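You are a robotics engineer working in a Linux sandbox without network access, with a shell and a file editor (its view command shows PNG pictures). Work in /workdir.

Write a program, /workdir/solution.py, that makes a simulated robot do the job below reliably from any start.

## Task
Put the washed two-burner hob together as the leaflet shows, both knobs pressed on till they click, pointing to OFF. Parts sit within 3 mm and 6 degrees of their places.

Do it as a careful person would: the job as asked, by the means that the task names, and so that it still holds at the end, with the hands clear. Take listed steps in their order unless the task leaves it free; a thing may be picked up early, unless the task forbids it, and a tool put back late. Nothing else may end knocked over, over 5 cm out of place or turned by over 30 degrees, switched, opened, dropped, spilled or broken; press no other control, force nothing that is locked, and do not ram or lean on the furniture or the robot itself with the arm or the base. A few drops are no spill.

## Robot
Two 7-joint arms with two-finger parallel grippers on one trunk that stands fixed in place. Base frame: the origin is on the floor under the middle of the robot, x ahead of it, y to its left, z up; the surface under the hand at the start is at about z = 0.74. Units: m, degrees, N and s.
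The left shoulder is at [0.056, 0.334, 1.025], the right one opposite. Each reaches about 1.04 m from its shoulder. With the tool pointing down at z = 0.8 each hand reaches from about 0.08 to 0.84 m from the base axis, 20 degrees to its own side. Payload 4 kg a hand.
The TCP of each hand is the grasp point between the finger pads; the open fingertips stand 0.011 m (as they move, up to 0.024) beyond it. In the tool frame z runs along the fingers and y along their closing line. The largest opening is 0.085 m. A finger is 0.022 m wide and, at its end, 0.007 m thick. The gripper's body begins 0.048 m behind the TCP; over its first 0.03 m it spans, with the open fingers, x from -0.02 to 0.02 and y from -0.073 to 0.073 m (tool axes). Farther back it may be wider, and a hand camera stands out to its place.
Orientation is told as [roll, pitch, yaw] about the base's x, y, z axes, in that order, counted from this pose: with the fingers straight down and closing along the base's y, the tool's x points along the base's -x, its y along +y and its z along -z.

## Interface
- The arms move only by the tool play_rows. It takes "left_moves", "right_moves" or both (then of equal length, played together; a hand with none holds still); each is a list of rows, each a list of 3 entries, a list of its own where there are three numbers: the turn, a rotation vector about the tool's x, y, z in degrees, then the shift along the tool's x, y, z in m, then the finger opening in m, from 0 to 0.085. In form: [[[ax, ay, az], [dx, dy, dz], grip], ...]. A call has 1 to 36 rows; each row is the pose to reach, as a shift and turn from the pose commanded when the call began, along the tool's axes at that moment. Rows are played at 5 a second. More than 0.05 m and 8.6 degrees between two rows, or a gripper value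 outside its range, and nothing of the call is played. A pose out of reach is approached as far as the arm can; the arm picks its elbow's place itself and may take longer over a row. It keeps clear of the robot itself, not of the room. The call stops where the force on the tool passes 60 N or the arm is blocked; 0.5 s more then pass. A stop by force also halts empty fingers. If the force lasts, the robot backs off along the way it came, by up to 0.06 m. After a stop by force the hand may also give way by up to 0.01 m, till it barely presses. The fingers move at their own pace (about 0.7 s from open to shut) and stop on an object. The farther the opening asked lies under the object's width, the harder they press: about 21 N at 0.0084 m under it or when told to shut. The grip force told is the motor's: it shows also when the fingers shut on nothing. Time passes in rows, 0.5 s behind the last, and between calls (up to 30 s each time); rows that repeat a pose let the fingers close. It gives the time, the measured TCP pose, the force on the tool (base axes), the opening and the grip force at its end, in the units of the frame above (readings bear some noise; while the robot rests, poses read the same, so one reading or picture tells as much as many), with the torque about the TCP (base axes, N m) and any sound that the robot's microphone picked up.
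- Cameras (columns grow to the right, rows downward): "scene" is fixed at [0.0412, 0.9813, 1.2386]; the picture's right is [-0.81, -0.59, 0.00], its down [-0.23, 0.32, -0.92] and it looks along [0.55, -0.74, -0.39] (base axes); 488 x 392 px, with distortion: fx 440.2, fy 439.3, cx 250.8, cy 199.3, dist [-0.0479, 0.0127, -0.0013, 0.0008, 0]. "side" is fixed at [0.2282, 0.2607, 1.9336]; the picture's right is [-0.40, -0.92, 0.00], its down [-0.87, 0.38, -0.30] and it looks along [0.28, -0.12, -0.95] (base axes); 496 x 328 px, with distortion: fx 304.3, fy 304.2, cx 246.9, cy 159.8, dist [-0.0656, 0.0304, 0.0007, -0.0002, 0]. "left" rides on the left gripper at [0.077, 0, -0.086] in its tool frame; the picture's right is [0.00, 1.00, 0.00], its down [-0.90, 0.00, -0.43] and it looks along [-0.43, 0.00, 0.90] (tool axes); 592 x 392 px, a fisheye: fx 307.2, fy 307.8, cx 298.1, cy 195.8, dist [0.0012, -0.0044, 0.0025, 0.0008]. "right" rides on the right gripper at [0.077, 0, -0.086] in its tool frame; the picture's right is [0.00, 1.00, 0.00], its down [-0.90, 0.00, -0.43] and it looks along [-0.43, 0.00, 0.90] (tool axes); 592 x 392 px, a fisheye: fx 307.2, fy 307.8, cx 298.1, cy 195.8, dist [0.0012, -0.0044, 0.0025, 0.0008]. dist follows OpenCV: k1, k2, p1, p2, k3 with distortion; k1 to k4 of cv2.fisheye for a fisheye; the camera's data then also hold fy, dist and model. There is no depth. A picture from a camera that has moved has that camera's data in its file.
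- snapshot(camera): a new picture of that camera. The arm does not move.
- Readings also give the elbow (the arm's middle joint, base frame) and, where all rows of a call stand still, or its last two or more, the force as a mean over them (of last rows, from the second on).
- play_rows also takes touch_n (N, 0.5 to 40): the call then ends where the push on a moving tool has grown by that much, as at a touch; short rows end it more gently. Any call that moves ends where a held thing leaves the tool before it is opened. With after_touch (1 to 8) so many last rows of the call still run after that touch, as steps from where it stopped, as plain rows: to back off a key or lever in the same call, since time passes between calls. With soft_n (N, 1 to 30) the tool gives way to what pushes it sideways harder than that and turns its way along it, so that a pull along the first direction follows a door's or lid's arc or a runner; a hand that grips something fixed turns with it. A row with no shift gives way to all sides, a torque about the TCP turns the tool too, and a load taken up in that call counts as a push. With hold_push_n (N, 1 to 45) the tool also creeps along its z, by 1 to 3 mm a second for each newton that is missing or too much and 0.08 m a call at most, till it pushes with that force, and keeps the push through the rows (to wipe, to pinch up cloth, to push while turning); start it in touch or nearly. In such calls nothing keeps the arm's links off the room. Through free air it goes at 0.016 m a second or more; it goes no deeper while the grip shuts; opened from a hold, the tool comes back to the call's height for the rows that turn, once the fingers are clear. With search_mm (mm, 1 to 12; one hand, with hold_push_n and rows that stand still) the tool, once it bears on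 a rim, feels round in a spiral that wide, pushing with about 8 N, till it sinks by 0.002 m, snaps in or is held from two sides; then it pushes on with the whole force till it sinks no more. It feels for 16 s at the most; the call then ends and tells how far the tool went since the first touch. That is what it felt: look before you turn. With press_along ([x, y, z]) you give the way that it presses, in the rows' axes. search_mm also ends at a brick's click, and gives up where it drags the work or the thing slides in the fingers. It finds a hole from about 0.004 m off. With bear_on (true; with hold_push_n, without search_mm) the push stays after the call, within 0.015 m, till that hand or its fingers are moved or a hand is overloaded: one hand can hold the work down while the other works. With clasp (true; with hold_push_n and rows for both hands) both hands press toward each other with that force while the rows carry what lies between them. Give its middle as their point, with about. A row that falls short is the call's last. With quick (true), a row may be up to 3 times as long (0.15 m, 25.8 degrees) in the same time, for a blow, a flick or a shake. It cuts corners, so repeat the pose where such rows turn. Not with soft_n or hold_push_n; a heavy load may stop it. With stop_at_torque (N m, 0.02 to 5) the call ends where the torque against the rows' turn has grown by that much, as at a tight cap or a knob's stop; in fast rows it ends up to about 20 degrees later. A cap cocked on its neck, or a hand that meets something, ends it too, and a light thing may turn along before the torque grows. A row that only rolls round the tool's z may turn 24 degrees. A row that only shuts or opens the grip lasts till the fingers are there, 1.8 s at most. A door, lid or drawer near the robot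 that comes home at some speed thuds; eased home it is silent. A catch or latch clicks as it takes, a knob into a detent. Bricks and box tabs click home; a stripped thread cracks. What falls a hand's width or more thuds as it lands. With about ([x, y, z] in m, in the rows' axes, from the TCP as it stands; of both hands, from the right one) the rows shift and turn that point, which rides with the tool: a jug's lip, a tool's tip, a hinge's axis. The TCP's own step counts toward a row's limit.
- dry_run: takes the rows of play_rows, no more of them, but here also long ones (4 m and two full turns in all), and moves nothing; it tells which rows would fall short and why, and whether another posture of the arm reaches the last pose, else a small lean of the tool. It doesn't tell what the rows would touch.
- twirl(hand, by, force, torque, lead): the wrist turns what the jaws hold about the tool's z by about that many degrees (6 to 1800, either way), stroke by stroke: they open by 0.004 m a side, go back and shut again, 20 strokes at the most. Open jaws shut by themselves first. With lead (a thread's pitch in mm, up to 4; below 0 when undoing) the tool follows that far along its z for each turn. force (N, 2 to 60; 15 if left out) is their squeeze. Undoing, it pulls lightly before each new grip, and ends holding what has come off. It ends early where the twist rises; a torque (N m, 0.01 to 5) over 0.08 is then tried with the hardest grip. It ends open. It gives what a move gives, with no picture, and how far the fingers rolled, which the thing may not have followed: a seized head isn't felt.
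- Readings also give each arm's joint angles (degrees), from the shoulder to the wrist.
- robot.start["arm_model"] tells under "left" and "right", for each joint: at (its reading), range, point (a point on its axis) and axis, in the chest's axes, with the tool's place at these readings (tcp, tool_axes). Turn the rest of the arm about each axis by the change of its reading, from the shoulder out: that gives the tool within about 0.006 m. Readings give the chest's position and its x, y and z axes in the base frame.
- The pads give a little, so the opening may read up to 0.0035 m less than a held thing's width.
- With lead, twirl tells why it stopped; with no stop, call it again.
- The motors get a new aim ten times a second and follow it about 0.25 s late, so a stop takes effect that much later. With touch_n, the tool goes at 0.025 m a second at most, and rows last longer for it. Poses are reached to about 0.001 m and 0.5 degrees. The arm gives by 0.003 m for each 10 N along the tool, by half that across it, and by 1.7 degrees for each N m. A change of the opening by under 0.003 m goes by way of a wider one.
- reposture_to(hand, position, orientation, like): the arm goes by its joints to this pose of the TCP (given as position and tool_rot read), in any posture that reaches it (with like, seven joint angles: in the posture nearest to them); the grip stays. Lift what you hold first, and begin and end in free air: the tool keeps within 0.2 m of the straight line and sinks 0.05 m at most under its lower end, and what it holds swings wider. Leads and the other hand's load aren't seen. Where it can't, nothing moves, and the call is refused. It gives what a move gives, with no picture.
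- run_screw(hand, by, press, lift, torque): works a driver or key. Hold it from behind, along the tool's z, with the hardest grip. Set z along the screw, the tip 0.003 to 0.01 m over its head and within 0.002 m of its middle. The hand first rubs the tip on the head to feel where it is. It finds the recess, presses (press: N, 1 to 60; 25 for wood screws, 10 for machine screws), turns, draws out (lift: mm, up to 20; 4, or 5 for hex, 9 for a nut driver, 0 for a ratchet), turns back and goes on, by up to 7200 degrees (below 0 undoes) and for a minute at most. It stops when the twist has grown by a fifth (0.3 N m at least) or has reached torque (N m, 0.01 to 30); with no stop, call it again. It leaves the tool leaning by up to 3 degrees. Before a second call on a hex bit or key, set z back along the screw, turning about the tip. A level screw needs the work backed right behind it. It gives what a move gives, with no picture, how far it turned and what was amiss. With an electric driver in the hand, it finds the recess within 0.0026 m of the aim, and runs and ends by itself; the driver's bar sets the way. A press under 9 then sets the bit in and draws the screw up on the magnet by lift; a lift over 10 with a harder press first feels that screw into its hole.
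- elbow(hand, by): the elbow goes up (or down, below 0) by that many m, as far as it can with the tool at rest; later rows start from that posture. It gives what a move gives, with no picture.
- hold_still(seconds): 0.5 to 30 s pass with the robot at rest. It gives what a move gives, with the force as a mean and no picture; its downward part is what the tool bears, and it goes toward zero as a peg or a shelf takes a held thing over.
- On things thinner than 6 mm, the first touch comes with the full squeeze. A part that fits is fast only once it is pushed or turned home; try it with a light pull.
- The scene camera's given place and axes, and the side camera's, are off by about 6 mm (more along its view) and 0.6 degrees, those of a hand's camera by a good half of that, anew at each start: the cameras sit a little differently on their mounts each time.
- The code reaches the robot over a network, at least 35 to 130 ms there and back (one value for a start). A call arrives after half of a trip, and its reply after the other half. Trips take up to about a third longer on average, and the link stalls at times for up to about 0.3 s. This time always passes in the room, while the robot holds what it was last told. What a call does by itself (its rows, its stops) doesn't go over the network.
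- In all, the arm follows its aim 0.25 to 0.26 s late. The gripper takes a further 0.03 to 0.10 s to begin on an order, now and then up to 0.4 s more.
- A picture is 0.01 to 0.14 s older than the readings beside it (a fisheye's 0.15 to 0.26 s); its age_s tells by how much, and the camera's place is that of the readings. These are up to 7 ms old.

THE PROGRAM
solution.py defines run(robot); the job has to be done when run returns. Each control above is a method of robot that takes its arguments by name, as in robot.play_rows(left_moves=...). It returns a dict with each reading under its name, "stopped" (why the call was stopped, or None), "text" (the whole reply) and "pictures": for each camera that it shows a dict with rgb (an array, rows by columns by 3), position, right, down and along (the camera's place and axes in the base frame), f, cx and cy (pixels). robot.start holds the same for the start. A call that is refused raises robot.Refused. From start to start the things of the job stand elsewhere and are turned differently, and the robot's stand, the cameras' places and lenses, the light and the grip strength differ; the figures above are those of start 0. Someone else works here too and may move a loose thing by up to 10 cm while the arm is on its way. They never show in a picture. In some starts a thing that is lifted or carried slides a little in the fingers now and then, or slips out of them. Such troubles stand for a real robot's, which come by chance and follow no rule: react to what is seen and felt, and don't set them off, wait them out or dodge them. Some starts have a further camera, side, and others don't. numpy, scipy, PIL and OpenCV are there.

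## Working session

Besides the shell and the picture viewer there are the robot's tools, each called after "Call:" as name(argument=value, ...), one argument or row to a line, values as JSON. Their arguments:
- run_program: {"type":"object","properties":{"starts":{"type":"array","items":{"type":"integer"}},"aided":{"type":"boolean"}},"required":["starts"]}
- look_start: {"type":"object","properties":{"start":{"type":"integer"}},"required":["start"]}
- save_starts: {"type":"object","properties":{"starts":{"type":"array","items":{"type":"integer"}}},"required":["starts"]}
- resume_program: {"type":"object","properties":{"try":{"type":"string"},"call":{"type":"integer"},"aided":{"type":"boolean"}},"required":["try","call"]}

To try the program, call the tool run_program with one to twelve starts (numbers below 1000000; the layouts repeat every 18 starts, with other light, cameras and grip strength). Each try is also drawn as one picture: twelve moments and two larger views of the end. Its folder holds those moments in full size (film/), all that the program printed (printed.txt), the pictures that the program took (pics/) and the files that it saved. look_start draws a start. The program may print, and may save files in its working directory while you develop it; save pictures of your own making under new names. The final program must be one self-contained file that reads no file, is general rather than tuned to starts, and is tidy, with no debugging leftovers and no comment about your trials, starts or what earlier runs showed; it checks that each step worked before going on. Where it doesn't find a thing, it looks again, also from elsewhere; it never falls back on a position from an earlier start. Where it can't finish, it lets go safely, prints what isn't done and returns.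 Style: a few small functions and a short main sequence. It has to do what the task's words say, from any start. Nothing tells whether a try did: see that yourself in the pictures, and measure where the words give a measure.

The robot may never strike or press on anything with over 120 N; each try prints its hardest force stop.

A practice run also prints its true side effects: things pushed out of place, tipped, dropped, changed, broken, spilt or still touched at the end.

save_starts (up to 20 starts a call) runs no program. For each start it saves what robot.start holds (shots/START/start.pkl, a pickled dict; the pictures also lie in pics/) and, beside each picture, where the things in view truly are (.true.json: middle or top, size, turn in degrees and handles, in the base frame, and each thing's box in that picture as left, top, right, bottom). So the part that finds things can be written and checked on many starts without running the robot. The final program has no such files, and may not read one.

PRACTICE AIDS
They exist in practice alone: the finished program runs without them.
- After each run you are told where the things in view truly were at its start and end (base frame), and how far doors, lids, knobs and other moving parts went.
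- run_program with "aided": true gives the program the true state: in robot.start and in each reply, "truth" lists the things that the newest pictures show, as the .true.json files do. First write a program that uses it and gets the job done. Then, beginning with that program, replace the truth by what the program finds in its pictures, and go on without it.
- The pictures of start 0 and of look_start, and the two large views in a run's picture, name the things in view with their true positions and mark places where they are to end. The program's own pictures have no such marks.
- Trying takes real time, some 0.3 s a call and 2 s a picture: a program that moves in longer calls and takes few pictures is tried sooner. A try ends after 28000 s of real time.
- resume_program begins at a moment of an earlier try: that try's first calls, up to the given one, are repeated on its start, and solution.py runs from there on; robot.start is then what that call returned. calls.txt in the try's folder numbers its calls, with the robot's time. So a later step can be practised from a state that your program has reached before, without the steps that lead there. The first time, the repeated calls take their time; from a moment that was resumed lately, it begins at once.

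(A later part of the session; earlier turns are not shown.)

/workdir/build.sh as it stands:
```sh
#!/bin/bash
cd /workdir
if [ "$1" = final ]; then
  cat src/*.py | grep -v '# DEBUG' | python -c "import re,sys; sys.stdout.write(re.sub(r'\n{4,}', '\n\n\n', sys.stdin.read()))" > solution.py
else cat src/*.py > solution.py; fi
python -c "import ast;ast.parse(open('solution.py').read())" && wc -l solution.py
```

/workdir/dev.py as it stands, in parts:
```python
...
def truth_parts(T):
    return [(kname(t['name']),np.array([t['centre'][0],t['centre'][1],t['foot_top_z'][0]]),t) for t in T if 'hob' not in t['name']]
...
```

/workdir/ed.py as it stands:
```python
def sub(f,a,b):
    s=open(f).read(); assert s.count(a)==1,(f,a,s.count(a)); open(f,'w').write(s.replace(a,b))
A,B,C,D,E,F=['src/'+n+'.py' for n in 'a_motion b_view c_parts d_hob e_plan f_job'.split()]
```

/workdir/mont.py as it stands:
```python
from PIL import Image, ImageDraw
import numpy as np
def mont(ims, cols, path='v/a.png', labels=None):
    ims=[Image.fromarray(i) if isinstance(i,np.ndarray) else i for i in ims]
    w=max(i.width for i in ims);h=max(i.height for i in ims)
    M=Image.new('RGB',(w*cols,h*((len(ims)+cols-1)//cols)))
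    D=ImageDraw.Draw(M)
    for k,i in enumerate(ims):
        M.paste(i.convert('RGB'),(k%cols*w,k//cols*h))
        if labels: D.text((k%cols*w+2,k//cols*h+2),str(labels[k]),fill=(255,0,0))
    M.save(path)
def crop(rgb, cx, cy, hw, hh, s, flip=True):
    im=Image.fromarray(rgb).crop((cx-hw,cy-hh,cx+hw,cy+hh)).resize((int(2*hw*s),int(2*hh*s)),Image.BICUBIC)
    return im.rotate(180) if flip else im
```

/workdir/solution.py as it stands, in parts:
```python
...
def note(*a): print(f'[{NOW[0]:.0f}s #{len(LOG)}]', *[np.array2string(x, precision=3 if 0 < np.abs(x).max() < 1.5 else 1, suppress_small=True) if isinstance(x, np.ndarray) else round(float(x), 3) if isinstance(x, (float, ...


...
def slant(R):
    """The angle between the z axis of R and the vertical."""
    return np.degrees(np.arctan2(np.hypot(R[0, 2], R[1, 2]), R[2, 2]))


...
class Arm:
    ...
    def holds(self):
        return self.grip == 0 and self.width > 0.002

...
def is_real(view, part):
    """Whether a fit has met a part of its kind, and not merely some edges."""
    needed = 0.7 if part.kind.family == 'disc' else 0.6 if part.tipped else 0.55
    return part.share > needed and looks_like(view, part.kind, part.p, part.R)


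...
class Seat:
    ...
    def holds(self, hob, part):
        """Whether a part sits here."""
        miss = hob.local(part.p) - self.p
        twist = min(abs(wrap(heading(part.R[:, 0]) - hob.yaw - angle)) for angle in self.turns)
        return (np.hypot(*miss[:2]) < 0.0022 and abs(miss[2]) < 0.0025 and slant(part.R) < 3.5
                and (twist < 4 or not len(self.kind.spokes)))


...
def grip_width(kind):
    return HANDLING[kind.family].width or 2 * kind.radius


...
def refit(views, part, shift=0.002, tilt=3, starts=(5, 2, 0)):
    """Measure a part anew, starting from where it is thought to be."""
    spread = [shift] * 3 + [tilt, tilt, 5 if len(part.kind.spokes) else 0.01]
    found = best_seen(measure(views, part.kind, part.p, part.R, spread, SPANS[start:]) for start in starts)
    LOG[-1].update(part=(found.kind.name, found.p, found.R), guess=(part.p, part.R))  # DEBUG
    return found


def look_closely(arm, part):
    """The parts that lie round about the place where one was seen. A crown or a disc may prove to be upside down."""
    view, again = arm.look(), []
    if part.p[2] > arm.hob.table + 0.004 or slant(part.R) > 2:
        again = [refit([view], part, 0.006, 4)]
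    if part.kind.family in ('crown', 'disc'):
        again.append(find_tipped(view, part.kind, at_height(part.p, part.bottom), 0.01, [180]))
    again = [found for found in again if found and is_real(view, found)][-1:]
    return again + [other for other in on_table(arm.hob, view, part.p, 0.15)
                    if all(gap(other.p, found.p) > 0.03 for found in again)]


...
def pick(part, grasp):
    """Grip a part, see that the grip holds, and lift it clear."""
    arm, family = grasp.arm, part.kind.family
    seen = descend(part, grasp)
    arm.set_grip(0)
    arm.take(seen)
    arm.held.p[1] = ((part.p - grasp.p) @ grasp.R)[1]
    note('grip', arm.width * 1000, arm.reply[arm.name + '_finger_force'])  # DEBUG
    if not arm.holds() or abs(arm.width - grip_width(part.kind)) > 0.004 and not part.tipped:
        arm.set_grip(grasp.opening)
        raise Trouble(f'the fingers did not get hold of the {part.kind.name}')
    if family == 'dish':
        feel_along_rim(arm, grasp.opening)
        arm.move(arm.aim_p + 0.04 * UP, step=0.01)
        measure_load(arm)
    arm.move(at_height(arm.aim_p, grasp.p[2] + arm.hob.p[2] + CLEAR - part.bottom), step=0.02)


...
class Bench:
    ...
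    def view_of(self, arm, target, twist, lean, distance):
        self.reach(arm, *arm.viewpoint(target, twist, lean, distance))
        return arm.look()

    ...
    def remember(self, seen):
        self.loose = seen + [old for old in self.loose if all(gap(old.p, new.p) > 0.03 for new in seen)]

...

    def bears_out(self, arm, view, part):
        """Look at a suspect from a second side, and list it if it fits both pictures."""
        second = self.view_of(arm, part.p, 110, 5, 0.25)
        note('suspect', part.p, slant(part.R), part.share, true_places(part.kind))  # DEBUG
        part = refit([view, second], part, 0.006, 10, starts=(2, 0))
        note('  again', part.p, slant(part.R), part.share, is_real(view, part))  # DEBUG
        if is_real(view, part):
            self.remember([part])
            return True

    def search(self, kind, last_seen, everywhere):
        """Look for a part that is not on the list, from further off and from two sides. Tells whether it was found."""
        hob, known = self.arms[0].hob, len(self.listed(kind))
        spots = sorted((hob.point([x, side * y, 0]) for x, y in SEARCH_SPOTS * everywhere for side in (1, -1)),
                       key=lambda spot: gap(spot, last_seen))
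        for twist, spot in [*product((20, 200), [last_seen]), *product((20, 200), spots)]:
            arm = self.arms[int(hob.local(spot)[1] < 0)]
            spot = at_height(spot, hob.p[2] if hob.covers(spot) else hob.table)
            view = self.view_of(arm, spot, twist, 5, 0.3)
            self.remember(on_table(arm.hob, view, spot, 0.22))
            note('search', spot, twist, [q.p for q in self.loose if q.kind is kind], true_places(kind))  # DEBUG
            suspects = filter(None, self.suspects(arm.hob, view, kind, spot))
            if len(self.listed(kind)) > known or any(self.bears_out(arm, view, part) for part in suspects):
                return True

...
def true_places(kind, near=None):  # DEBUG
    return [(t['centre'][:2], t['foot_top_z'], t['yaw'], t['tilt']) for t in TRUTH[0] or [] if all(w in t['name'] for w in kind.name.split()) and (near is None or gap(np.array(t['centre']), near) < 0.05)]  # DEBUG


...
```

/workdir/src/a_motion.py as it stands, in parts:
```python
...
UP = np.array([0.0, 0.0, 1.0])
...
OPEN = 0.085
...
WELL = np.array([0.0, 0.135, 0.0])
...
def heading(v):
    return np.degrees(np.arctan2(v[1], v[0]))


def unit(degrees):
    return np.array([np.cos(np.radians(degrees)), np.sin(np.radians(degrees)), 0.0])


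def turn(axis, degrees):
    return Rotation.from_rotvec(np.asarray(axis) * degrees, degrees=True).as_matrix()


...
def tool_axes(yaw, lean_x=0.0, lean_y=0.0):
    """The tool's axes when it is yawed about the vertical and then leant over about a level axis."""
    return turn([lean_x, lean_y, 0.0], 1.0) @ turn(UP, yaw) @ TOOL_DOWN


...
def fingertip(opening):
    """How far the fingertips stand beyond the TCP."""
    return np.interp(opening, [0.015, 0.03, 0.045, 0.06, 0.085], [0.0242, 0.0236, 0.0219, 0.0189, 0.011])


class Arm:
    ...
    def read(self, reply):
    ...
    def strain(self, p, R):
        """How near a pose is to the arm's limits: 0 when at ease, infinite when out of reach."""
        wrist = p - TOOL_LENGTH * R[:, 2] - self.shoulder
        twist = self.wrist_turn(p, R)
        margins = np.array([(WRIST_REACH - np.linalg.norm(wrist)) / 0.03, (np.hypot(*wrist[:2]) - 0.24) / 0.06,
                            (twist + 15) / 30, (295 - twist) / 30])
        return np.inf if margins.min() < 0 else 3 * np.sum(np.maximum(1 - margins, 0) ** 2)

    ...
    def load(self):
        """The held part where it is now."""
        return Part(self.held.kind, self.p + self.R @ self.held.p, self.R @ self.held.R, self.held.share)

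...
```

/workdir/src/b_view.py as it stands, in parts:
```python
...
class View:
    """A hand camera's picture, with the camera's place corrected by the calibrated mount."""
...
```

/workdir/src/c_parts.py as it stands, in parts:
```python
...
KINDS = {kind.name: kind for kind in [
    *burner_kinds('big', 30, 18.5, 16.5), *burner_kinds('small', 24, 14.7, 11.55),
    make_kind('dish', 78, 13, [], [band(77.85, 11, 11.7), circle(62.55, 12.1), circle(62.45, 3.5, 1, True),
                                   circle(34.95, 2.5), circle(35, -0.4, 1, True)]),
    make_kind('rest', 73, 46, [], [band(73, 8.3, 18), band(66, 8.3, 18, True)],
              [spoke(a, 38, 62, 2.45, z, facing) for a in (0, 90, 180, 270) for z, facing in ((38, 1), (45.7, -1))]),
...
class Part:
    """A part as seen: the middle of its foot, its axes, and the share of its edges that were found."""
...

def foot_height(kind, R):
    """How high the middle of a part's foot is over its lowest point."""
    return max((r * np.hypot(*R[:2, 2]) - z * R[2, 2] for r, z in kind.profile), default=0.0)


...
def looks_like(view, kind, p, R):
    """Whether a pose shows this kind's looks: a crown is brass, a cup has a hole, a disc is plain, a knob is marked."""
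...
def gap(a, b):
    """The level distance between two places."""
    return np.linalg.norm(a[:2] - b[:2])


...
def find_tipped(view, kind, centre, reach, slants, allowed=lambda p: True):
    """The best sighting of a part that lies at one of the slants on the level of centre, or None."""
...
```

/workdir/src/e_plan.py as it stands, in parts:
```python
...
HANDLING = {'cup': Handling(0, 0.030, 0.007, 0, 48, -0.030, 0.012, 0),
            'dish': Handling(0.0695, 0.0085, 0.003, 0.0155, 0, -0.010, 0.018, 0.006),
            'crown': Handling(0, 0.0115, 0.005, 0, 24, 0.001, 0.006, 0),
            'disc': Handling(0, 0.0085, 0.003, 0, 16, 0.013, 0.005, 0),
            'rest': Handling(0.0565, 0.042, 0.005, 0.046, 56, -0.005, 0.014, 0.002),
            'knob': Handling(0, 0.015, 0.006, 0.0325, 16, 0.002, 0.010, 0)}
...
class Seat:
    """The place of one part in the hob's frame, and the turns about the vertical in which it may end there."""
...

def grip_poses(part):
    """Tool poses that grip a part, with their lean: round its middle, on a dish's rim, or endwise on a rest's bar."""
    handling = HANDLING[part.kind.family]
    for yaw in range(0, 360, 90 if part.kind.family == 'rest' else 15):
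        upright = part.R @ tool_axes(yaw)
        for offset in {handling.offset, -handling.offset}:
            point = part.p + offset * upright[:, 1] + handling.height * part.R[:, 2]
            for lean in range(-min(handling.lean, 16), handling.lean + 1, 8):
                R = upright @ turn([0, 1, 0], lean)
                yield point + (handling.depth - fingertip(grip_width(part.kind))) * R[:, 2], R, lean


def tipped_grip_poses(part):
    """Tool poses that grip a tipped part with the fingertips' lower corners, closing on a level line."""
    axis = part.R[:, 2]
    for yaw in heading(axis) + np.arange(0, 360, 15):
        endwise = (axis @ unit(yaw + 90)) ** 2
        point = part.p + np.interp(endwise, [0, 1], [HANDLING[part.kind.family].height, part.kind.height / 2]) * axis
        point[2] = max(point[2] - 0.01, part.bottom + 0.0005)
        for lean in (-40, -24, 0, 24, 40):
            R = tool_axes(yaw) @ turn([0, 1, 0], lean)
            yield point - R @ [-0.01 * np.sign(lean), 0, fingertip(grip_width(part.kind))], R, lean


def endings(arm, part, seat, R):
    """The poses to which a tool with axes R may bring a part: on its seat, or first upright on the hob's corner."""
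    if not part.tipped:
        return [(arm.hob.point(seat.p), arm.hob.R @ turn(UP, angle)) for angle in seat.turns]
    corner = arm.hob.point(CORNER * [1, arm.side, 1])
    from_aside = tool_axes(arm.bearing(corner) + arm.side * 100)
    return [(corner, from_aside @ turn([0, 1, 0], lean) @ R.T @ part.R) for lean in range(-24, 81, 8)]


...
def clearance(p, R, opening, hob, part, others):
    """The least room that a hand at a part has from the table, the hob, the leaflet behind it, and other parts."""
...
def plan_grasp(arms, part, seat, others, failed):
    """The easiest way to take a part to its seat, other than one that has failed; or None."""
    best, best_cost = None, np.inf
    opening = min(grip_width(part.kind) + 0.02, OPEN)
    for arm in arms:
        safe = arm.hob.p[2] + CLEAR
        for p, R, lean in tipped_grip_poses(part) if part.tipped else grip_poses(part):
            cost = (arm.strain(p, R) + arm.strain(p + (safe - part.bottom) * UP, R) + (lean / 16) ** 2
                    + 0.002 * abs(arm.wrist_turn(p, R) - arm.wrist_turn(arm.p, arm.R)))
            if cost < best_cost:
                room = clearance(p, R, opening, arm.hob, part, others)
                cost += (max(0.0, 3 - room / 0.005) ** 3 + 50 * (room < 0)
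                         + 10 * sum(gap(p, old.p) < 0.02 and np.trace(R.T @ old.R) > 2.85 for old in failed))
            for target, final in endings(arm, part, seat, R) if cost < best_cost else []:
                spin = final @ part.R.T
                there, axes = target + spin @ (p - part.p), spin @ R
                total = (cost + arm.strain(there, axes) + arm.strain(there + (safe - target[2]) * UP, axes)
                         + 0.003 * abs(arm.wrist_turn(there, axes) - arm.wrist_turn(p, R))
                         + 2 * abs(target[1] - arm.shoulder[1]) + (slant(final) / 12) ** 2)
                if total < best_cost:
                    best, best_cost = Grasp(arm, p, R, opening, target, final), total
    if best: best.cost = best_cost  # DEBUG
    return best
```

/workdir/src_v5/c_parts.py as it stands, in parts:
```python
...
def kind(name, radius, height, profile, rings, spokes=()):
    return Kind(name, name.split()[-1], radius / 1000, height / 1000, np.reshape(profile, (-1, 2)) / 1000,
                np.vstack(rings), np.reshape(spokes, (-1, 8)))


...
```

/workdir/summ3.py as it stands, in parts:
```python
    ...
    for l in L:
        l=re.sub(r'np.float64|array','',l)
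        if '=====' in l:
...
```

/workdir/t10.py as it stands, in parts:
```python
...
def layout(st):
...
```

```bash
cd /workdir; python summ3.py 032 | cut -c1-260; f(){ sed 's/np.float64//g;s/array//g' runs/032_start$1/notes.txt | grep -A$3 "===== $2" | cut -c1-200; }; f 12 "right small disc" 45; f 4 "right small cup" 60 | grep -v "suspect\|check"
```

```text
## 032_start12 880s #94 Stopped: the small disc could not be pinned down
     left dish: g INJ32 drop s Y32 g c
     left big crown: g INJ0 drop s Y2 g drop s Y1 g c
     right small crown: g drop s g INJ0 drop s g c
     right small disc: g INJ180 drop s Y179 s Y178 s Y178 s Y178 s Y178 s Y178
## 032_start13 1192s #91 Stopped: no big crown was found
     right small cup: g INJ71 drop c c c s Y70 g swing72 s Y71 g swing2 s Y0 g c
     right dish: g INJ4 drop c c c g c
     left big crown: g INJ90 drop s n59 s s s s s s n98 s s s s s n90 s s s s n22 n54 s s s s s s s s
## 032_start14 1378s #151 
     left big cup: g INJ6 drop c c c g c
     right small cup: g INJ71 drop s n71 n92 n83 n96 s n90 n77 n139 s n66 s n80 n66 n81 n86 s n66 s n71 n66 n111 s Y70 g swing28 s Y1 g c
     right dish: g INJ4 drop c c c s Y4 g c
     left big crown: g INJ0 drop c c c g c
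     left big disc: g INJ0 drop c
     right small disc: g INJ0 drop s Y2 g c
     right rest: g INJ11 drop c c c s Y11 g c
     left knob: g INJ0 drop c s Y1 g c
     inspect right small disc: c c
## 032_start16 2358s #267 Stopped: the knob could not be pinned down
     right small cup: moved s g c
     left dish: g INJ5 drop c c c s Y5 g c
     left big crown: g INJ0 drop s g c
     left big disc: g INJ180 drop s Y175 g swing60 s Y1 g c
     left knob: g INJ89 drop c c c s n82 n121 n121 s n94 g push c
     right knob: s n86 n121 s n47 s n66 n81 n79 s n90 n52 s n61 n90 s n98 n106 n131 s n75 n72 n57 n76 s s s n63 s n88 s s s s s Y90 s Y12 s n74 n63 s n56 n77 s Y73 s n71 n102 s n101 n116 s n70 n70 s n89 n84 n83 s n91 n73 n58 n73 s n78 n114 n72 n55 n131 s s n85
## 032_start17 1222s #131 
     left big cup: g INJ5 drop c c c g c
     left dish: g INJ0 drop s g c
     right dish: g INJ24 drop s Y24 g c
     left big crown: g INJ4 drop c c c s Y3 g c
     right small crown: g INJ0 drop s Y3 s Y2 g c
     left rest: g INJ0 drop s g c
     left knob: g INJ0, 90 drop s Y0 g c
     right knob: s Y90 g INJ0, 90 drop s Y89 g swing10 s Y0 g c
     inspect right small disc: c c
## 032_start4 473s #45 Stopped: the small cup could not be pinned down
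     right small cup: g INJ71 drop c c c s Y70 moved c c c s Y70 s Y70
[661s #72] ===== right small disc
[671s #73] look right [ 0.395 -0.325  0.74 ] [('small disc', 0.99, 0, 0)]
[678s #74] near [-0.031  0.181  0.388] 0.972
[681s #74] down False [-1.5  0.3 -0.7] lean 0.005 twist 61.703 cost 0.458
[683s #74] grip 47.5 28.1
[685s #74] INJECT [ 0.452 -0.275  0.888] [('small burner disc', [0.486, -0.375, 0.747], 0.74, 180)]
[689s #74] STOP stopped: the held thing left the tool; the commanded pose is now the measured one
[689s #74] resync right [ 0.396 -0.458  0.278] [ -0.   -0.1 -11.7]
[689s #74] TROUBLE the right arm did not get to [ 0.64  -0.111  0.888]: stopped: the held thing left the tool; the commanded pose is now the measured one [ 0.452 -0.275  0.888]
[698s #75] search [ 0.453 -0.276  0.738] 20 [] [([0.486, -0.375], [0.74, 0.754], -12.0, 180)]
[709s #76] suspect [ 0.485 -0.374  0.756] 179.061 0.889 [([0.486, -0.375], [0.74, 0.754], -12.0, 180)]
[709s #76]   again [ 0.485 -0.375  0.755] 178.741 0.831 True
[713s #77] look right [ 0.485 -0.375  0.755] [('small disc', 0.7, 1, 179)]
[730s #78] look left [ 0.485 -0.374  0.755] []
[740s #79] search [ 0.485 -0.374  0.738] 20 [] [([0.486, -0.375], [0.74, 0.754], -12.0, 180)]
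[751s #80] suspect [ 0.484 -0.374  0.755] 175.268 0.714 [([0.486, -0.375], [0.74, 0.754], -12.0, 180)]
[751s #80]   again [ 0.485 -0.375  0.755] 178.133 0.788 True
[756s #81] look right [ 0.485 -0.375  0.755] []
[762s #82] search [ 0.485 -0.375  0.738] 20 [] [([0.486, -0.375], [0.74, 0.754], -12.0, 180)]
[774s #83] suspect [ 0.485 -0.375  0.755] 178.896 0.806 [([0.486, -0.375], [0.74, 0.754], -12.0, 180)]
[774s #83]   again [ 0.485 -0.375  0.755] 178.039 0.808 True
[789s #84] look left [ 0.485 -0.375  0.755] [('small disc', 0.71, 1, 180)]
[805s #85] look right [ 0.485 -0.376  0.754] []
[812s #86] search [ 0.485 -0.376  0.738] 20 [] [([0.486, -0.375], [0.74, 0.754], -12.0, 180)]
[824s #87] suspect [ 0.485 -0.375  0.756] 178.192 0.849 [([0.486, -0.375], [0.74, 0.754], -12.0, 180)]
[824s #87]   again [ 0.485 -0.375  0.755] 178.002 0.811 True
[828s #88] look right [ 0.485 -0.375  0.755] []
[837s #89] search [ 0.485 -0.375  0.738] 20 [] [([0.486, -0.375], [0.74, 0.754], -12.0, 180)]
[848s #90] suspect [ 0.485 -0.375  0.756] 178.269 0.842 [([0.486, -0.375], [0.74, 0.754], -12.0, 180)]
[848s #90]   again [ 0.485 -0.375  0.755] 178.088 0.794 True
[853s #91] look right [ 0.485 -0.375  0.755] []
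[863s #92] search [ 0.485 -0.375  0.738] 20 [] [([0.486, -0.375], [0.74, 0.754], -12.0, 180)]
[874s #93] suspect [ 0.485 -0.375  0.756] 178.405 0.863 [([0.486, -0.375], [0.74, 0.754], -12.0, 180)]
[874s #93]   again [ 0.485 -0.375  0.755] 177.681 0.821 True
[880s #94] look right [ 0.485 -0.375  0.755] [('small disc', 0.71, 0, 179)]
[171s #21] ===== right small cup
[187s #22] look right [ 0.342 -0.291  0.741] [('small disc', 0.98, 146, 0), ('big crown', 0.94, 123, 0), ('small cup', 0.88, 1, 0)]
[196s #23] near [ 0.466  0.02  -0.56 ] 0.924
[199s #23] down False [ 0.821 -0.759 -1.042] lean 7.995 twist 53.665 cost 0.611
[201s #23] grip 47.2 26.7
[202s #23] INJECT [ 0.576 -0.174  0.904] [('small burner cup', [0.552, -0.162, 0.796], 0.762, 71)]
[208s #23] STOP stopped: the held thing left the tool; the commanded pose is now the measured one
[208s #23] resync right [ 0.707 -1.372 -1.356] [ 0.1  0.2 -1.6]
[208s #23] TROUBLE the right arm did not get to [ 0.593 -0.163  0.906]: stopped: the held thing left the tool; the commanded pose is now the measured one [ 0.576 -0.174  0.904]
[240s #27] search [ 0.573 -0.172  0.806] 20 [] [([0.552, -0.162], [0.762, 0.829], 140.0, 71)]
[258s #28]   again [ 0.556 -0.178  0.789] 69.854 0.69 True
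[271s #29] look left [ 0.556 -0.178  0.789] [('small cup', 0.7, 4, 79)]
[280s #30] near [3.2 2.7 2.6] 0.469
[280s #30] TROUBLE the small cup is no longer where it was [ 0.552 -0.165  0.828]
[315s #34] search [ 0.556 -0.182  0.806] 20 [] [([0.552, -0.162], [0.762, 0.829], 140.0, 71)]
[330s #35]   again [ 0.556 -0.178  0.79 ] 69.907 0.718 True
[342s #36] look left [ 0.556 -0.178  0.79 ] [('small cup', 0.68, 2, 72)]
[357s #37] look right [ 0.555 -0.18   0.792] [('small cup', 0.84, 2, 70)]
[370s #38] look left [ 0.556 -0.178  0.79 ] [('small cup', 0.65, 2, 71)]
[383s #39] look right [ 0.555 -0.18   0.792] [('small cup', 0.71, 3, 71)]
[395s #40] look left [ 0.558 -0.182  0.783] [('small cup', 0.61, 2, 83)]
[415s #41] look right [ 0.56  -0.183  0.779] [('small cup', 0.71, 4, 72)]
[427s #42] look left [ 0.56  -0.179  0.784] []
[443s #43] search [ 0.56  -0.179  0.806] 20 [] [([0.552, -0.162], [0.762, 0.829], 140.0, 71)]
[459s #44]   again [ 0.556 -0.178  0.79 ] 69.911 0.676 True
[473s #45] look left [ 0.556 -0.178  0.79 ] [('small cup', 0.71, 4, 79)]
```

```bash
cd /workdir && for s in 16 17 14 13; do echo == $s; sed 's/np.float64//g;s/array//g' runs/032_start$s/notes.txt | grep -B1 -A1 "again.*True" | grep -v "^--" | paste - - - | awk -F'\t' '{split($2,a,"]"); split(a[3],b," "); if (b[1]>8) print substr($2,1,70), "|", substr($3,index($3,"look"),90), "|", substr($1,index($1,"[("),110)}'; done; sed 's/np.float64//g;s/array//g' runs/032_start14/notes.txt | grep -A1 suspect | grep -v "^--" | paste - - | cut -c1-200 | head -22
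```

```text
== 16
[614s #66]   again [0.328 0.426 0.754] 174.733 0.803 True | look left [0.328 0.426 0.754] [('big disc', 0.81, 2, 180)] | [([0.326, 0.426], [0.74, 0.754], -27.0, 180)]
[1380s #142]   again [0.538 0.178 0.796] 89.759 0.608 True | look left [0.538 0.178 0.796] [] | [([0.17, 0.616], [-0.007, 0.038], -132.0, 89), ([0.457, 0.122], [0.808, 0.83], -90.0, 0)]
[1401s #145]   again [0.604 0.264 0.78 ] 12.487 0.607 True | look left [0.604 0.264 0.78 ] [] | [([0.17, 0.616], [-0.007, 0.038], -132.0, 89), ([0.457, 0.122], [0.808, 0.83], -90.0, 0)]
[1474s #154]   again [0.636 0.247 0.792] 72.791 0.61 True | look left [0.636 0.247 0.792] [] | [([0.17, 0.616], [-0.007, 0.038], -132.0, 89), ([0.457, 0.122], [0.808, 0.83], -90.0, 0)]
[1898s #204]   again [0.529 0.168 0.828] 96.396 0.614 True | look left [0.529 0.168 0.828] [] | [([0.17, 0.616], [-0.007, 0.038], -132.0, 89), ([0.457, 0.122], [0.808, 0.83], -90.0, 0)]
[2024s #224]   again [0.558 0.251 0.832] 122.168 0.614 True | look left [0.558 0.251 0.832] [] | [([0.17, 0.616], [-0.007, 0.038], -132.0, 89), ([0.457, 0.122], [0.808, 0.83], -90.0, 0)]
[2173s #246]   again [0.544 0.238 0.821] 71.941 0.603 True | look left [0.544 0.238 0.821] [] | [([0.17, 0.616], [-0.007, 0.038], -132.0, 89), ([0.457, 0.122], [0.808, 0.83], -90.0, 0)]
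[2307s #262]   again [0.417 0.015 0.746] 65.095 0.601 True | look left [0.417 0.015 0.746] [] | [([0.17, 0.616], [-0.007, 0.038], -132.0, 89), ([0.457, 0.122], [0.808, 0.83], -90.0, 0)]
== 17
[418s #46]   again [ 0.574 -0.245  0.765] 23.708 0.733 True | look right [ 0.574 -0.245  0.765] [('dish', 0.77, 0, 24), ('small disc', 0.93, 125, 0)] | [([0.641, 0.207], [0.796, 0.809], 4.0, 0), ([0.574, -0.247], [0.726, 0.817], 21.0, 24)]
[1004s #110]   again [0.381 0.149 0.754] 89.985 0.827 True | look left [0.381 0.149 0.754] [('knob', 0.87, 2, 90)] | [([0.391, 0.151], [0.734, 0.778], -86.0, 90), ([0.507, 0.123], [0.808, 0.83], -90.0, 0)]
[1061s #114]   again [0.396 0.124 0.758] 89.002 0.806 True | look right [0.396 0.124 0.758] [('knob', 0.93, 2, 90)] | [([0.386, 0.126], [0.733, 0.779], -102.0, 90), ([0.507, 0.123], [0.808, 0.83], -90.0, 0)]
== 14
[514s #52]   again [ 0.509 -0.242  0.753] 69.989 0.602 True | look right [ 0.509 -0.242  0.753] [('small cup', 0.78, 0, 70), ('big crown', 0.89, 183, 0) | [([0.493, -0.246], [0.723, 0.797], -84.0, 71)]
[1172s #122]   again [ 0.646 -0.172  0.814] 10.798 0.826 True | look right [ 0.646 -0.172  0.814] [('rest', 0.81, 0, 11)] | [([0.64, 0.158], [0.801, 0.847], 0.0, 0), ([0.646, -0.176], [0.8, 0.873], 81.0, 11)]
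== 13
[253s #28]   again [0.681 0.044 0.79 ] 69.785 0.68 True | look left [0.681 0.044 0.79 ] [('small cup', 0.68, 3, 80)] | [([0.674, 0.059], [0.758, 0.834], -174.0, 71)]
[336s #33]   again [ 0.529 -0.002  0.82 ] 70.552 0.707 True | look left [ 0.529 -0.002  0.82 ] [('small cup', 0.86, 1, 70), ('knob', 0.92, 179, 0), ('bi | [([0.513, -0.01], [0.787, 0.864], -83.0, 71)]
[262s #30] suspect [ 0.51  -0.242  0.754] 70.707 0.713 [([0.493, -0.246], [0.723, 0.797], -84.0, 71)]	[262s #30]   again [ 0.509 -0.241  0.755] 70.773 0.578 False
[270s #31] suspect [ 0.513 -0.19   0.833] 91.578 0.685 [([0.493, -0.246], [0.723, 0.797], -84.0, 71)]	[270s #31]   again [ 0.513 -0.189  0.834] 91.515 0.434 False
[279s #32] suspect [ 0.44  -0.068  0.759] 88.329 0.804 [([0.493, -0.246], [0.723, 0.797], -84.0, 71)]	[279s #32]   again [ 0.442 -0.064  0.753] 83.403 0.381 False
[291s #33] suspect [ 0.571 -0.187  0.825] 85.233 0.601 [([0.493, -0.246], [0.723, 0.797], -84.0, 71)]	[291s #33]   again [ 0.58  -0.184  0.812] 96.051 0.257 False
[316s #35] suspect [ 0.645 -0.188  0.83 ] 90.863 0.628 [([0.493, -0.246], [0.723, 0.797], -84.0, 71)]	[316s #35]   again [ 0.646 -0.188  0.833] 90.421 0.308 False
[324s #36] suspect [ 0.513 -0.241  0.759] 74.036 0.709 [([0.493, -0.246], [0.723, 0.797], -84.0, 71)]	[324s #36]   again [ 0.512 -0.24   0.756] 77.385 0.54 False
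[335s #37] suspect [ 0.473 -0.137  0.849] 139.149 0.604 [([0.493, -0.246], [0.723, 0.797], -84.0, 71)]	[335s #37]   again [ 0.472 -0.136  0.847] 139.04 0.37 False
[355s #39] suspect [ 0.683 -0.18   0.821] 69.152 0.646 [([0.493, -0.246], [0.723, 0.797], -84.0, 71)]	[355s #39]   again [ 0.689 -0.185  0.803] 65.582 0.403 False
[383s #41] suspect [ 0.501 -0.242  0.755] 80.158 0.667 [([0.493, -0.246], [0.723, 0.797], -84.0, 71)]	[383s #41]   again [ 0.504 -0.242  0.76 ] 80.355 0.415 False
[391s #42] suspect [ 0.596 -0.181  0.819] 70.781 0.636 [([0.493, -0.246], [0.723, 0.797], -84.0, 71)]	[391s #42]   again [ 0.589 -0.183  0.807] 66.479 0.391 False
[397s #43] suspect [ 0.493 -0.249  0.761] 80.427 0.667 [([0.493, -0.246], [0.723, 0.797], -84.0, 71)]	[397s #43]   again [ 0.501 -0.246  0.774] 80.505 0.415 False
[410s #44] suspect [ 0.715 -0.019  0.826] 81.306 0.718 [([0.493, -0.246], [0.723, 0.797], -84.0, 71)]	[410s #44]   again [ 0.713 -0.016  0.826] 86.224 0.378 False
[431s #46] suspect [ 0.683 -0.18   0.821] 68.858 0.639 [([0.493, -0.246], [0.723, 0.797], -84.0, 71)]	[431s #46]   again [ 0.693 -0.185  0.804] 65.642 0.366 False
[470s #48] suspect [ 0.509 -0.242  0.753] 70.631 0.701 [([0.493, -0.246], [0.723, 0.797], -84.0, 71)]	[470s #48]   again [ 0.509 -0.242  0.753] 70.548 0.578 False
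[481s #49] suspect [ 0.574 -0.18   0.823] 70.128 0.642 [([0.493, -0.246], [0.723, 0.797], -84.0, 71)]	[481s #49]   again [ 0.593 -0.185  0.803] 65.87 0.354 False
[495s #50] suspect [0.485 0.004 0.835] 103.391 0.689 [([0.493, -0.246], [0.723, 0.797], -84.0, 71)]	[495s #50]   again [0.489 0.003 0.83 ] 111.311 0.304 False
[514s #52] suspect [ 0.509 -0.242  0.753] 69.46 0.82 [([0.493, -0.246], [0.723, 0.797], -84.0, 71)]	[514s #52]   again [ 0.509 -0.242  0.753] 69.989 0.602 True
[563s #56] suspect [ 0.529 -0.156  0.806] 0.009 0.868 [([0.529, -0.156], [0.806, 0.843], -31.0, 0)]	[563s #56]   again [ 0.528 -0.156  0.806] 0.82 0.885 True
[738s #75] suspect [ 0.628 -0.163  0.808] 0.054 0.552 [([0.641, 0.159], [0.796, 0.809], 132.0, 0), ([0.626, -0.164], [0.803, 0.831], -172.0, 4)]	[738s #75]   again [ 0.626 -0.164  0.811] 4.099 0.757 T
[1004s #105] suspect [ 0.513 -0.259  0.74 ] 1.67 0.931 [([0.514, -0.259], [0.74, 0.754], -140.0, 0)]	[1004s #105]   again [ 0.514 -0.26   0.74 ] 1.66 0.854 True
[1172s #122] suspect [ 0.646 -0.172  0.813] 10.854 0.833 [([0.64, 0.158], [0.801, 0.847], 0.0, 0), ([0.646, -0.176], [0.8, 0.873], 81.0, 11)]	[1172s #122]   again [ 0.646 -0.172  0.814] 10.798 0.826 T
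[1258s #134] suspect [0.51  0.072 0.805] 0.008 0.891 [([0.508, 0.073], [0.809, 0.831], -92.0, 0), ([0.363, -0.01], [0.74, 0.762], 131.0, 0)]	[1258s #134]   again [0.509 0.072 0.808] 1.01 0.928 True
```

```bash
cd /workdir && cat > t37.py <<'EOF'
exec(open('dev.py').read())
import re
from multiprocessing import Pool
def job(d):
    out=[]
    L=pickle.load(open(d+'/log.pkl','rb'))
    for l in open(d+'/notes.txt'):
        m=re.match(r'\[\d+s #(\d+)\] look',l)
        if not m: continue
        s=L[int(m.group(1))-1]; name=' '.join(s['tag'].split()[1:])
        if name.split()[-1] not in('disc','crown'): continue
        v=View(s,s['mount']); kind=KINDS[name]
        for n,p,t in truth_parts(s['truth'] or []):
            if n==name and gap(p,s['tcp'])<0.05 and (t['tilt']<3 or t['tilt']>177):
                f=find_tipped(v,kind,p,0.01,[180])
                out.append((kind.family,t['tilt']>90,round(float(f.share),2) if f else 0,d[5:],m.group(1)))
    return out
is_real=lambda view,part: part.share>0.4 and looks_like(view,part.kind,part.p,part.R)
with Pool(2) as P: R=sum(P.map(job,sorted(glob.glob('runs/022_*')+glob.glob('runs/02[78]_*')+glob.glob('runs/03[12]_*'))),[])
for fam in('disc','crown'):
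    for up in (False,True):
        X=sorted([r[2] for r in R if r[:2]==(fam,up)]); print(fam,'flipped' if up else 'upright',len(X),[x for x in X if x or up])
EOF
OMP_NUM_THREADS=1 timeout 560 python t37.py
```

```text
disc upright 67 [0.4, 0.45, 0.47, 0.47]
disc flipped 11 [0.61, 0.67, 0.68, 0.7, 0.7, 0.72, 0.72, 0.72, 0.72, 0.74, 0.83]
crown upright 79 [0.4, 0.41, 0.41, 0.41, 0.41, 0.41, 0.41, 0.41, 0.41, 0.41, 0.42, 0.42, 0.42, 0.42, 0.42, 0.42, 0.42, 0.42, 0.43, 0.43, 0.43, 0.44, 0.44, 0.44, 0.44, 0.44, 0.44, 0.44, 0.44, 0.45, 0.45, 0.45, 0.46, 0.46, 0.47, 0.48, 0.48, 0.48, 0.48]
crown flipped 9 [0.58, 0.59, 0.59, 0.6, 0.61, 0.62, 0.63, 0.72, 0.73]
```

```bash
cd /workdir && cat > e5.py <<'EOF'
exec(open('ed.py').read())
sub(C,"needed = 0.7 if part.kind.family == 'disc' else 0.6 if part.tipped else 0.55","needed = 0.7 if part.kind.family == 'disc' and not part.tipped else 0.55")
s=open(F).read()
a=s.index("    def bears_out"); b=s.index("    def search")
s=s[:a]+'''    def bears_out(self, arm, view, part):
        """Look at a suspect from two more sides, and list it if it fits all the pictures."""
        views = [view]
        for twist in (110, 250):
            views.append(self.view_of(arm, part.p, twist, 5, 0.25))
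            note('suspect', part.p, slant(part.R), part.share, true_places(part.kind))  # DEBUG
            part = refit(views, part, 0.006, 10, starts=(2, 0))
            note('  again', part.p, slant(part.R), part.share, is_real(view, part))  # DEBUG
            if not is_real(view, part):
                return False
        self.remember([part])
        return True

'''+s[b:]
open(F,'w').write(s)
sub(F,"    again = [found for found in again if found and is_real(view, found)][-1:]","    again = [part if part.tipped else found for found in again if found and is_real(view, found)][-1:]")
sub(F,"    if not arm.holds() or abs(arm.width - grip_width(part.kind)) > 0.004 and not part.tipped:\n",
"    widths = [grip_width(part.kind)] + [part.kind.height, 2.4 * part.kind.radius] * int(part.tipped)\n    if not min(widths) - 0.004 < arm.width < max(widths) + 0.004:\n")
EOF
python e5.py && ./build.sh && echo "STEPS = [('cup','right')]" >> solution.py && awk '$2>206 && $2<216' runs/032_start4/calls.txt; awk '$2>688 && $2<697' runs/032_start12/calls.txt
```

```text
1265 solution.py
103 206.8 s hold_still
104 208.2 s play_rows
105 208.3 s snapshot
106 208.3 s snapshot
107 209.3 s play_rows
108 210.5 s play_rows
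109 211.2 s play_rows
110 212.6 s play_rows
111 213.6 s hold_still
112 213.7 s snapshot
113 215.7 s play_rows
460 689.2 s play_rows
461 689.2 s snapshot
462 689.3 s snapshot
463 690.2 s play_rows
464 691.4 s play_rows
465 692.2 s play_rows
466 693.7 s play_rows
467 694.5 s play_rows
468 696.6 s play_rows
```

Call:
resume_program(
  try="032_start4",
  call=111,
  aided=true,
)

```text
start 4: the program ran to its end; ended at 993 s after 384 calls; force stops 0; side effects: none; picture: runs/033_start4/film.png
truly, at the start (base frame, m): big burner cup middle [0.354, 0.185, 0.758], turned -162.0 degrees; spill dish middle [0.509, 0.355, 0.746], turned -98.0 degrees; big flame crown middle [0.366, -0.171, 0.748], turned -87.0 degrees; big burner disc middle [0.359, 0.369, 0.747], turned -84.0 degrees; pot rest middle [0.729, 0.41, 0.763], turned -129.0 degrees; small burner cup middle [0.343, -0.29, 0.758], turned 1.0 degrees; spill dish middle [0.501, -0.411, 0.746], turned -88.0 degrees; small flame crown middle [0.355, 0.101, 0.748], turned -102.0 degrees; small burner disc middle [0.369, -0.435, 0.747], turned 41.0 degrees; pot rest middle [0.77, -0.444, 0.763], turned 84.0 degrees; control knob middle [0.347, 0.027, 0.751], turned 50.0 degrees; control knob middle [0.377, -0.036, 0.751], turned -57.0 degrees; two-burner hob middle [0.571, -0.027, 0.779], turned -90.0 degrees
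truly, at the end (base frame, m): big burner cup middle [0.591, 0.107, 0.794], turned -162.0 degrees; spill dish middle [0.509, 0.355, 0.746], turned -98.0 degrees; big flame crown middle [0.366, -0.171, 0.748], turned -87.0 degrees; big burner disc middle [0.359, 0.369, 0.747], turned -84.0 degrees; pot rest middle [0.729, 0.41, 0.763], turned -129.0 degrees; small burner cup middle [0.552, -0.162, 0.796], turned 140.0 degrees; spill dish middle [0.501, -0.411, 0.746], turned -88.0 degrees; small flame crown middle [0.355, 0.101, 0.748], turned -102.0 degrees; small burner disc middle [0.369, -0.435, 0.747], turned 41.0 degrees; pot rest middle [0.77, -0.444, 0.763], turned 84.0 degrees; control knob middle [0.347, 0.027, 0.751], turned 50.0 degrees; control knob middle [0.377, -0.036, 0.751], turned -57.0 degrees
Stopped: the right small cup could not be seated
Not done: right cup
```

```bash
cd /workdir && python summ3.py 033; sed 's/np.float64//g;s/array//g' runs/033_start4/notes.txt | grep -v "suspect\|check" | cut -c1-150 | head -60
```

```text
## 033_start4 982s #83 Stopped: the right small cup could not be seated
     right small cup: s Y70 Y70 bump c c c s Y70 Y70 bump c c c s Y70 Y71 bump c c c s Y70 Y70 bump c c c s Y70 Y71 moved c c c s Y70 Y70 bump c c c s Y70 Y70 bump c c c s Y70 Y70 bump c c c s Y70 Y70
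[272s #12] cal right [ 3.   2.4 -3.6 -0.5  0.  -0.1] [590.2 -27.  807. ] 0.046 1 0.845
[304s #16] cal left [ 0.7 -0.8 -1.8 -0.4  0.5  0.1] [589.7 -28.  804.9] -0.019 1 0.686
[304s #16] seen 10 [(0.85, 'dish'), (0.88, 'rest'), (0.88, 'rest')]
[304s #16] ===== right small cup
[341s #17] search [ 0.59  -0.163  0.805] 20 [] [([0.552, -0.162], [0.762, 0.829], 140.0, 71)]
[353s #18]   again [ 0.556 -0.178  0.791] 69.986 0.719 True
[361s #19]   again [ 0.556 -0.178  0.791] 70.337 0.643 True
[379s #20] look left [ 0.556 -0.178  0.791] [('small cup', 0.64, 0, 70)]
[384s #21] near [ 0.3 -3.2 -2.2] 0.661
[386s #21] down True [ 1.5  1.1 11.4] lean 24.0 twist 149.601 cost 111.103
[386s #21] TROUBLE the fingers met something on the way down to the small cup [ 0.551 -0.153  0.826]
[423s #25] search [ 0.556 -0.178  0.805] 20 [] [([0.552, -0.162], [0.762, 0.829], 140.0, 71)]
[438s #26]   again [ 0.556 -0.178  0.79 ] 69.877 0.68 True
[446s #27]   again [ 0.556 -0.178  0.791] 70.121 0.625 True
[454s #28] look right [ 0.556 -0.178  0.791] [('small cup', 0.62, 0, 70)]
[459s #29] near [0.082 0.489 0.331] 0.686
[461s #29] down True [ 0.6 -2.  10.8] lean 24.0 twist 95.895 cost 113.135
[461s #29] TROUBLE the fingers met something on the way down to the small cup [ 0.55  -0.153  0.825]
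[491s #33] search [ 0.556 -0.178  0.805] 20 [] [([0.552, -0.162], [0.762, 0.829], 140.0, 71)]
[509s #34]   again [ 0.556 -0.178  0.791] 70.121 0.702 True
[516s #35]   again [ 0.556 -0.178  0.792] 70.534 0.59 True
[525s #36] look right [ 0.556 -0.178  0.792] [('small cup', 0.59, 0, 71)]
[530s #37] near [ 0.626 -0.086 -1.038] 0.829
[532s #37] down True [ 0.8  0.1 10.5] lean 24.0 twist 95.734 cost 108.854
[532s #37] TROUBLE the fingers met something on the way down to the small cup [ 0.55  -0.151  0.826]
[562s #41] search [ 0.556 -0.178  0.805] 20 [] [([0.552, -0.162], [0.762, 0.829], 140.0, 71)]
[575s #42]   again [ 0.556 -0.178  0.791] 70.034 0.715 True
[582s #43]   again [ 0.556 -0.178  0.791] 70.385 0.611 True
[590s #44] look right [ 0.556 -0.178  0.791] [('small cup', 0.61, 0, 70)]
[595s #45] near [ 0.333  0.124 -0.068] 0.827
[597s #45] down True [ 0.9 -0.3 10.1] lean 0.0 twist 95.935 cost 114.035
[597s #45] TROUBLE the fingers met something on the way down to the small cup [ 0.55  -0.151  0.823]
[627s #49] search [ 0.556 -0.178  0.805] 20 [] [([0.552, -0.162], [0.762, 0.829], 140.0, 71)]
[641s #50]   again [ 0.556 -0.178  0.791] 70.108 0.713 True
[648s #51]   again [ 0.556 -0.178  0.791] 70.518 0.629 True
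[669s #52] look left [ 0.556 -0.178  0.791] [('small cup', 0.63, 0, 71)]
[674s #53] near [ 2.8 -2.6 -3. ] 0.458
[674s #53] TROUBLE the small cup is no longer where it was [ 0.552 -0.152  0.839]
[709s #57] search [ 0.556 -0.178  0.805] 20 [] [([0.552, -0.162], [0.762, 0.829], 140.0, 71)]
[726s #58]   again [ 0.556 -0.178  0.79 ] 69.872 0.677 True
[733s #59]   again [ 0.556 -0.178  0.791] 69.967 0.605 True
[751s #60] look left [ 0.556 -0.178  0.791] [('small cup', 0.6, 0, 70)]
[756s #61] near [-0.6 -1.9  0.3] 0.606
[758s #61] down True [ 0.7 -0.1 11.8] lean 24.0 twist 119.901 cost 115.341
[758s #61] TROUBLE the fingers met something on the way down to the small cup [ 0.549 -0.156  0.826]
[794s #65] search [ 0.556 -0.178  0.805] 20 [] [([0.552, -0.162], [0.762, 0.829], 140.0, 71)]
[810s #66]   again [ 0.556 -0.178  0.791] 69.923 0.685 True
[817s #67]   again [ 0.556 -0.178  0.791] 69.752 0.638 True
[836s #68] look left [ 0.556 -0.178  0.791] [('small cup', 0.64, 0, 70)]
[842s #69] near [ 0.  -2.1  0.2] 0.635
[844s #69] down True [ 0.4 -0.3 12.1] lean 24.0 twist 179.932 cost 115.45
[844s #69] TROUBLE the fingers met something on the way down to the small cup [ 0.55  -0.156  0.826]
[884s #73] search [ 0.556 -0.178  0.805] 20 [] [([0.552, -0.162], [0.762, 0.829], 140.0, 71)]
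[901s #74]   again [ 0.556 -0.178  0.791] 69.933 0.687 True
[908s #75]   again [ 0.556 -0.178  0.791] 70.207 0.628 True
[913s #76] look right [ 0.556 -0.178  0.791] [('small cup', 0.63, 0, 70)]
[918s #77] near [-1.6 -0.2 -2. ] 0.727
[922s #77] down True [0.6 0.3 3.6] lean 24.0 twist 199.994 cost 117.664
[922s #77] TROUBLE the fingers met something on the way down to the small cup [ 0.55  -0.159  0.815]
[957s #81] search [ 0.556 -0.178  0.805] 20 [] [([0.552, -0.162], [0.762, 0.829], 140.0, 71)]
```

```bash
cd /workdir && cp -r src src_v6 && cat > e6.py <<'EOF'
exec(open('ed.py').read())
sub(C,'''def foot_height(kind, R):
    """How high the middle of a part's foot is over its lowest point."""
    return max((r * np.hypot(*R[:2, 2]) - z * R[2, 2] for r, z in kind.profile), default=0.0)
''','''def extent(kind, R, way):
    """How far a part with axes R reaches from the middle of its foot in a direction."""
    return max((r * np.hypot(*way @ R[:, :2]) + z * way @ R[:, 2] for r, z in kind.profile), default=0.0)


def foot_height(kind, R):
    return extent(kind, R, -UP)
''')
s=open(E).read()
a=s.index("def grip_poses"); b=s.index("def endings")
s=s[:a]+'''def grip_poses(part):
    """Tool pose, lean and opening of each grip: round a part's middle, on a dish's rim, or endwise on a rest's bar."""
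    handling, width = HANDLING[part.kind.family], grip_width(part.kind)
    for yaw in range(0, 360, 90 if part.kind.family == 'rest' else 15):
        upright = part.R @ tool_axes(yaw)
        for offset in {handling.offset, -handling.offset}:
            point = part.p + offset * upright[:, 1] + handling.height * part.R[:, 2]
            for lean in range(-min(handling.lean, 16), handling.lean + 1, 8):
                R = upright @ turn([0, 1, 0], lean)
                yield point + (handling.depth - fingertip(width)) * R[:, 2], R, lean, min(width + 0.02, OPEN)


def tipped_grip_poses(part):
    """The same for a tipped part, which is gripped with the fingertips' lower corners, closing on a level line."""
    kind, axis = part.kind, part.R[:, 2]
    for yaw in heading(axis) + np.arange(0, 360, 15):
        across = unit(yaw + 90)
        ahead, behind = (extent(kind, part.R, way) for way in (across, -across))
        point = np.interp((axis @ across) ** 2, [0, 1], [HANDLING[kind.family].height, kind.height / 2]) * axis
        point = part.p + point + ((ahead - behind) / 2 - point @ across) * across
        point[2] = max(point[2] - 0.01, part.bottom + 0.0005)
        for lean, play in product((-40, -24, 0, 24, 40), (0.02, 0.01)):
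            R = tool_axes(yaw) @ turn([0, 1, 0], lean)
            p = point - R @ [-0.01 * np.sign(lean), 0, fingertip(grip_width(kind))]
            yield p, R, lean, min(ahead + behind + play, OPEN)


'''+s[b:]
open(E,'w').write(s)
sub(E,"    opening = min(grip_width(part.kind) + 0.02, OPEN)\n","")
sub(E,"for p, R, lean in tipped_grip_poses(part) if part.tipped else grip_poses(part):","for p, R, lean, opening in tipped_grip_poses(part) if part.tipped else grip_poses(part):")
EOF
python e6.py; cat t16.py | head -30
```

```text
exec(open('t10.py').read().split("if __name__")[0])
for st in range(18):
    arms,parts=layout(st); out=[]; done=[]
    for step in STEPS:
        seat=Seat(arms[0].hob,*step)
        c=[p for p in parts if p.kind is seat.kind]
        if not c: continue
        part=max(c,key=lambda p:seat.side*p.p[1]); parts.remove(part)
        g=plan_grasp(arms,part,seat,parts,[]); hob=arms[0].hob
        spin=g.final@part.R.T; t=hob.point(seat.p); there,axes=t+spin@(g.p-part.p),spin@g.R
        oth=[q for q in done if gap(q.p,t)>0.02]
        cs=clearance(there+0.012*UP,axes,grip_width(part.kind)+0.012,hob,oth)
        cu=clearance(at_height(there,max(there[2]+0.06,hob.p[2]+0.08)),axes,OPEN,hob,oth)
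        cl=clearance(g.p,g.R,g.opening,hob,parts)
        if min(cs,cu)<0.012 or cl<0.008: out.append(f'{seat.name} l{slant(-g.R):.0f} pick {cl*1000:.0f} seat {cs*1000:.0f} up {cu*1000:.0f}')
        done.append(Part(part.kind,t,g.final,1))
    print(st,' | '.join(out))
```

```bash
cd /workdir && cat > e7.py <<'EOF'
exec(open('ed.py').read())
sub(E,"Tool pose, lean and opening of each grip: round a part's middle, on a dish's rim, or endwise on a rest's bar.","Pose, opening and cost of each grip: round a part's middle, on a dish's rim, or endwise on a rest's bar.")
sub(E,"                yield point + (handling.depth - fingertip(width)) * R[:, 2], R, lean, min(width + 0.02, OPEN)","                p = point + (handling.depth - fingertip(width)) * R[:, 2]\n                yield p, R, min(width + 0.02, OPEN), (lean / 16) ** 2")
sub(E,"yield p, R, lean, min(ahead + behind + play, OPEN)","yield p, R, min(ahead + behind + play, OPEN), (lean / 16) ** 2 + 4 * (play < 0.02)")
sub(E,"for p, R, lean, opening in","for p, R, opening, cost in")
sub(E,'''            cost = (arm.strain(p, R) + arm.strain(p + (safe - part.bottom) * UP, R) + (lean / 16) ** 2
                    + 0.002''','''            cost += (arm.strain(p, R) + arm.strain(p + (safe - part.bottom) * UP, R)
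                     + 0.002''')
EOF
python e7.py; cat > t38.py <<'EOF'
exec(open('t10.py').read().split("if __name__")[0])
arms,parts=layout(4); hob=arms[0].hob; seat=Seat(hob,'cup','right')
for name,side in (('small cup',-1),('big cup',1)):
  kind=KINDS[name]; seat=Seat(hob,'cup','left' if side>0 else 'right')
  for pos in (180,90,0):
    row=[]
    for h in (0,30,60,90,120,150,180):
        R=turn(unit(pos+h+90),70); c=hob.point(WELL*side)+0.039*unit(pos)
        p=c-R[:,2]*0.0185; p[2]=hob.p[2]-0.03+foot_height(kind,R)+0.003*(side>0)
        part=Part(kind,p,R,1); g=plan_grasp(arms,part,seat,[],[])
        row.append(f'h{h}: c{g.cost:.0f} o{g.opening*1000:.0f} r{clearance(g.p,g.R,g.opening,hob,part,[])*1000:.1f} end{slant(g.final):.0f}')
    print(name,pos,' | '.join(row))
EOF
python t38.py
```

```text
small cup 180 h0: c109 o68 r-4.0 end14 | h30: c114 o71 r-4.0 end30 | h60: c105 o62 r-0.2 end54 | h90: c52 o57 r3.8 end70 | h120: c44 o62 r2.4 end54 | h150: c20 o61 r5.5 end30 | h180: c6 o58 r10.0 end2
small cup 90 h0: c105 o68 r-2.4 end30 | h30: c110 o71 r-2.5 end38 | h60: c105 o62 r-0.2 end54 | h90: c52 o57 r3.8 end70 | h120: c44 o62 r2.4 end54 | h150: c20 o61 r5.5 end30 | h180: c7 o68 r7.8 end14
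small cup 0 h0: c105 o68 r-2.4 end30 | h30: c110 o71 r-2.5 end38 | h60: c111 o62 r-0.2 end56 | h90: c60 o57 r1.2 end70 | h120: c47 o62 r2.7 end54 | h150: c22 o61 r3.4 end28 | h180: c6 o58 r10.0 end2
big cup 180 h0: c86 o80 r-1.4 end2 | h30: c86 o80 r-1.4 end2 | h60: c43 o70 r0.5 end42 | h90: c54 o61 r3.3 end70 | h120: c42 o78 r1.8 end54 | h150: c20 o80 r3.7 end28 | h180: c7 o80 r6.0 end2
big cup 90 h0: c41 o70 r0.5 end30 | h30: c89 o80 r-1.2 end19 | h60: c43 o78 r2.7 end56 | h90: c54 o61 r3.3 end70 | h120: c38 o78 r4.2 end54 | h150: c18 o80 r5.9 end28 | h180: c6 o80 r6.0 end2
big cup 0 h0: c42 o70 r0.5 end30 | h30: c87 o80 r-1.4 end2 | h60: c44 o78 r2.7 end56 | h90: c57 o73 r1.3 end65 | h120: c38 o78 r4.2 end54 | h150: c19 o80 r5.9 end28 | h180: c6 o80 r6.0 end2
```

```bash
cd /workdir && ./build.sh && echo "STEPS = [('cup','right')]" >> solution.py
```

```text
1272 solution.py
```

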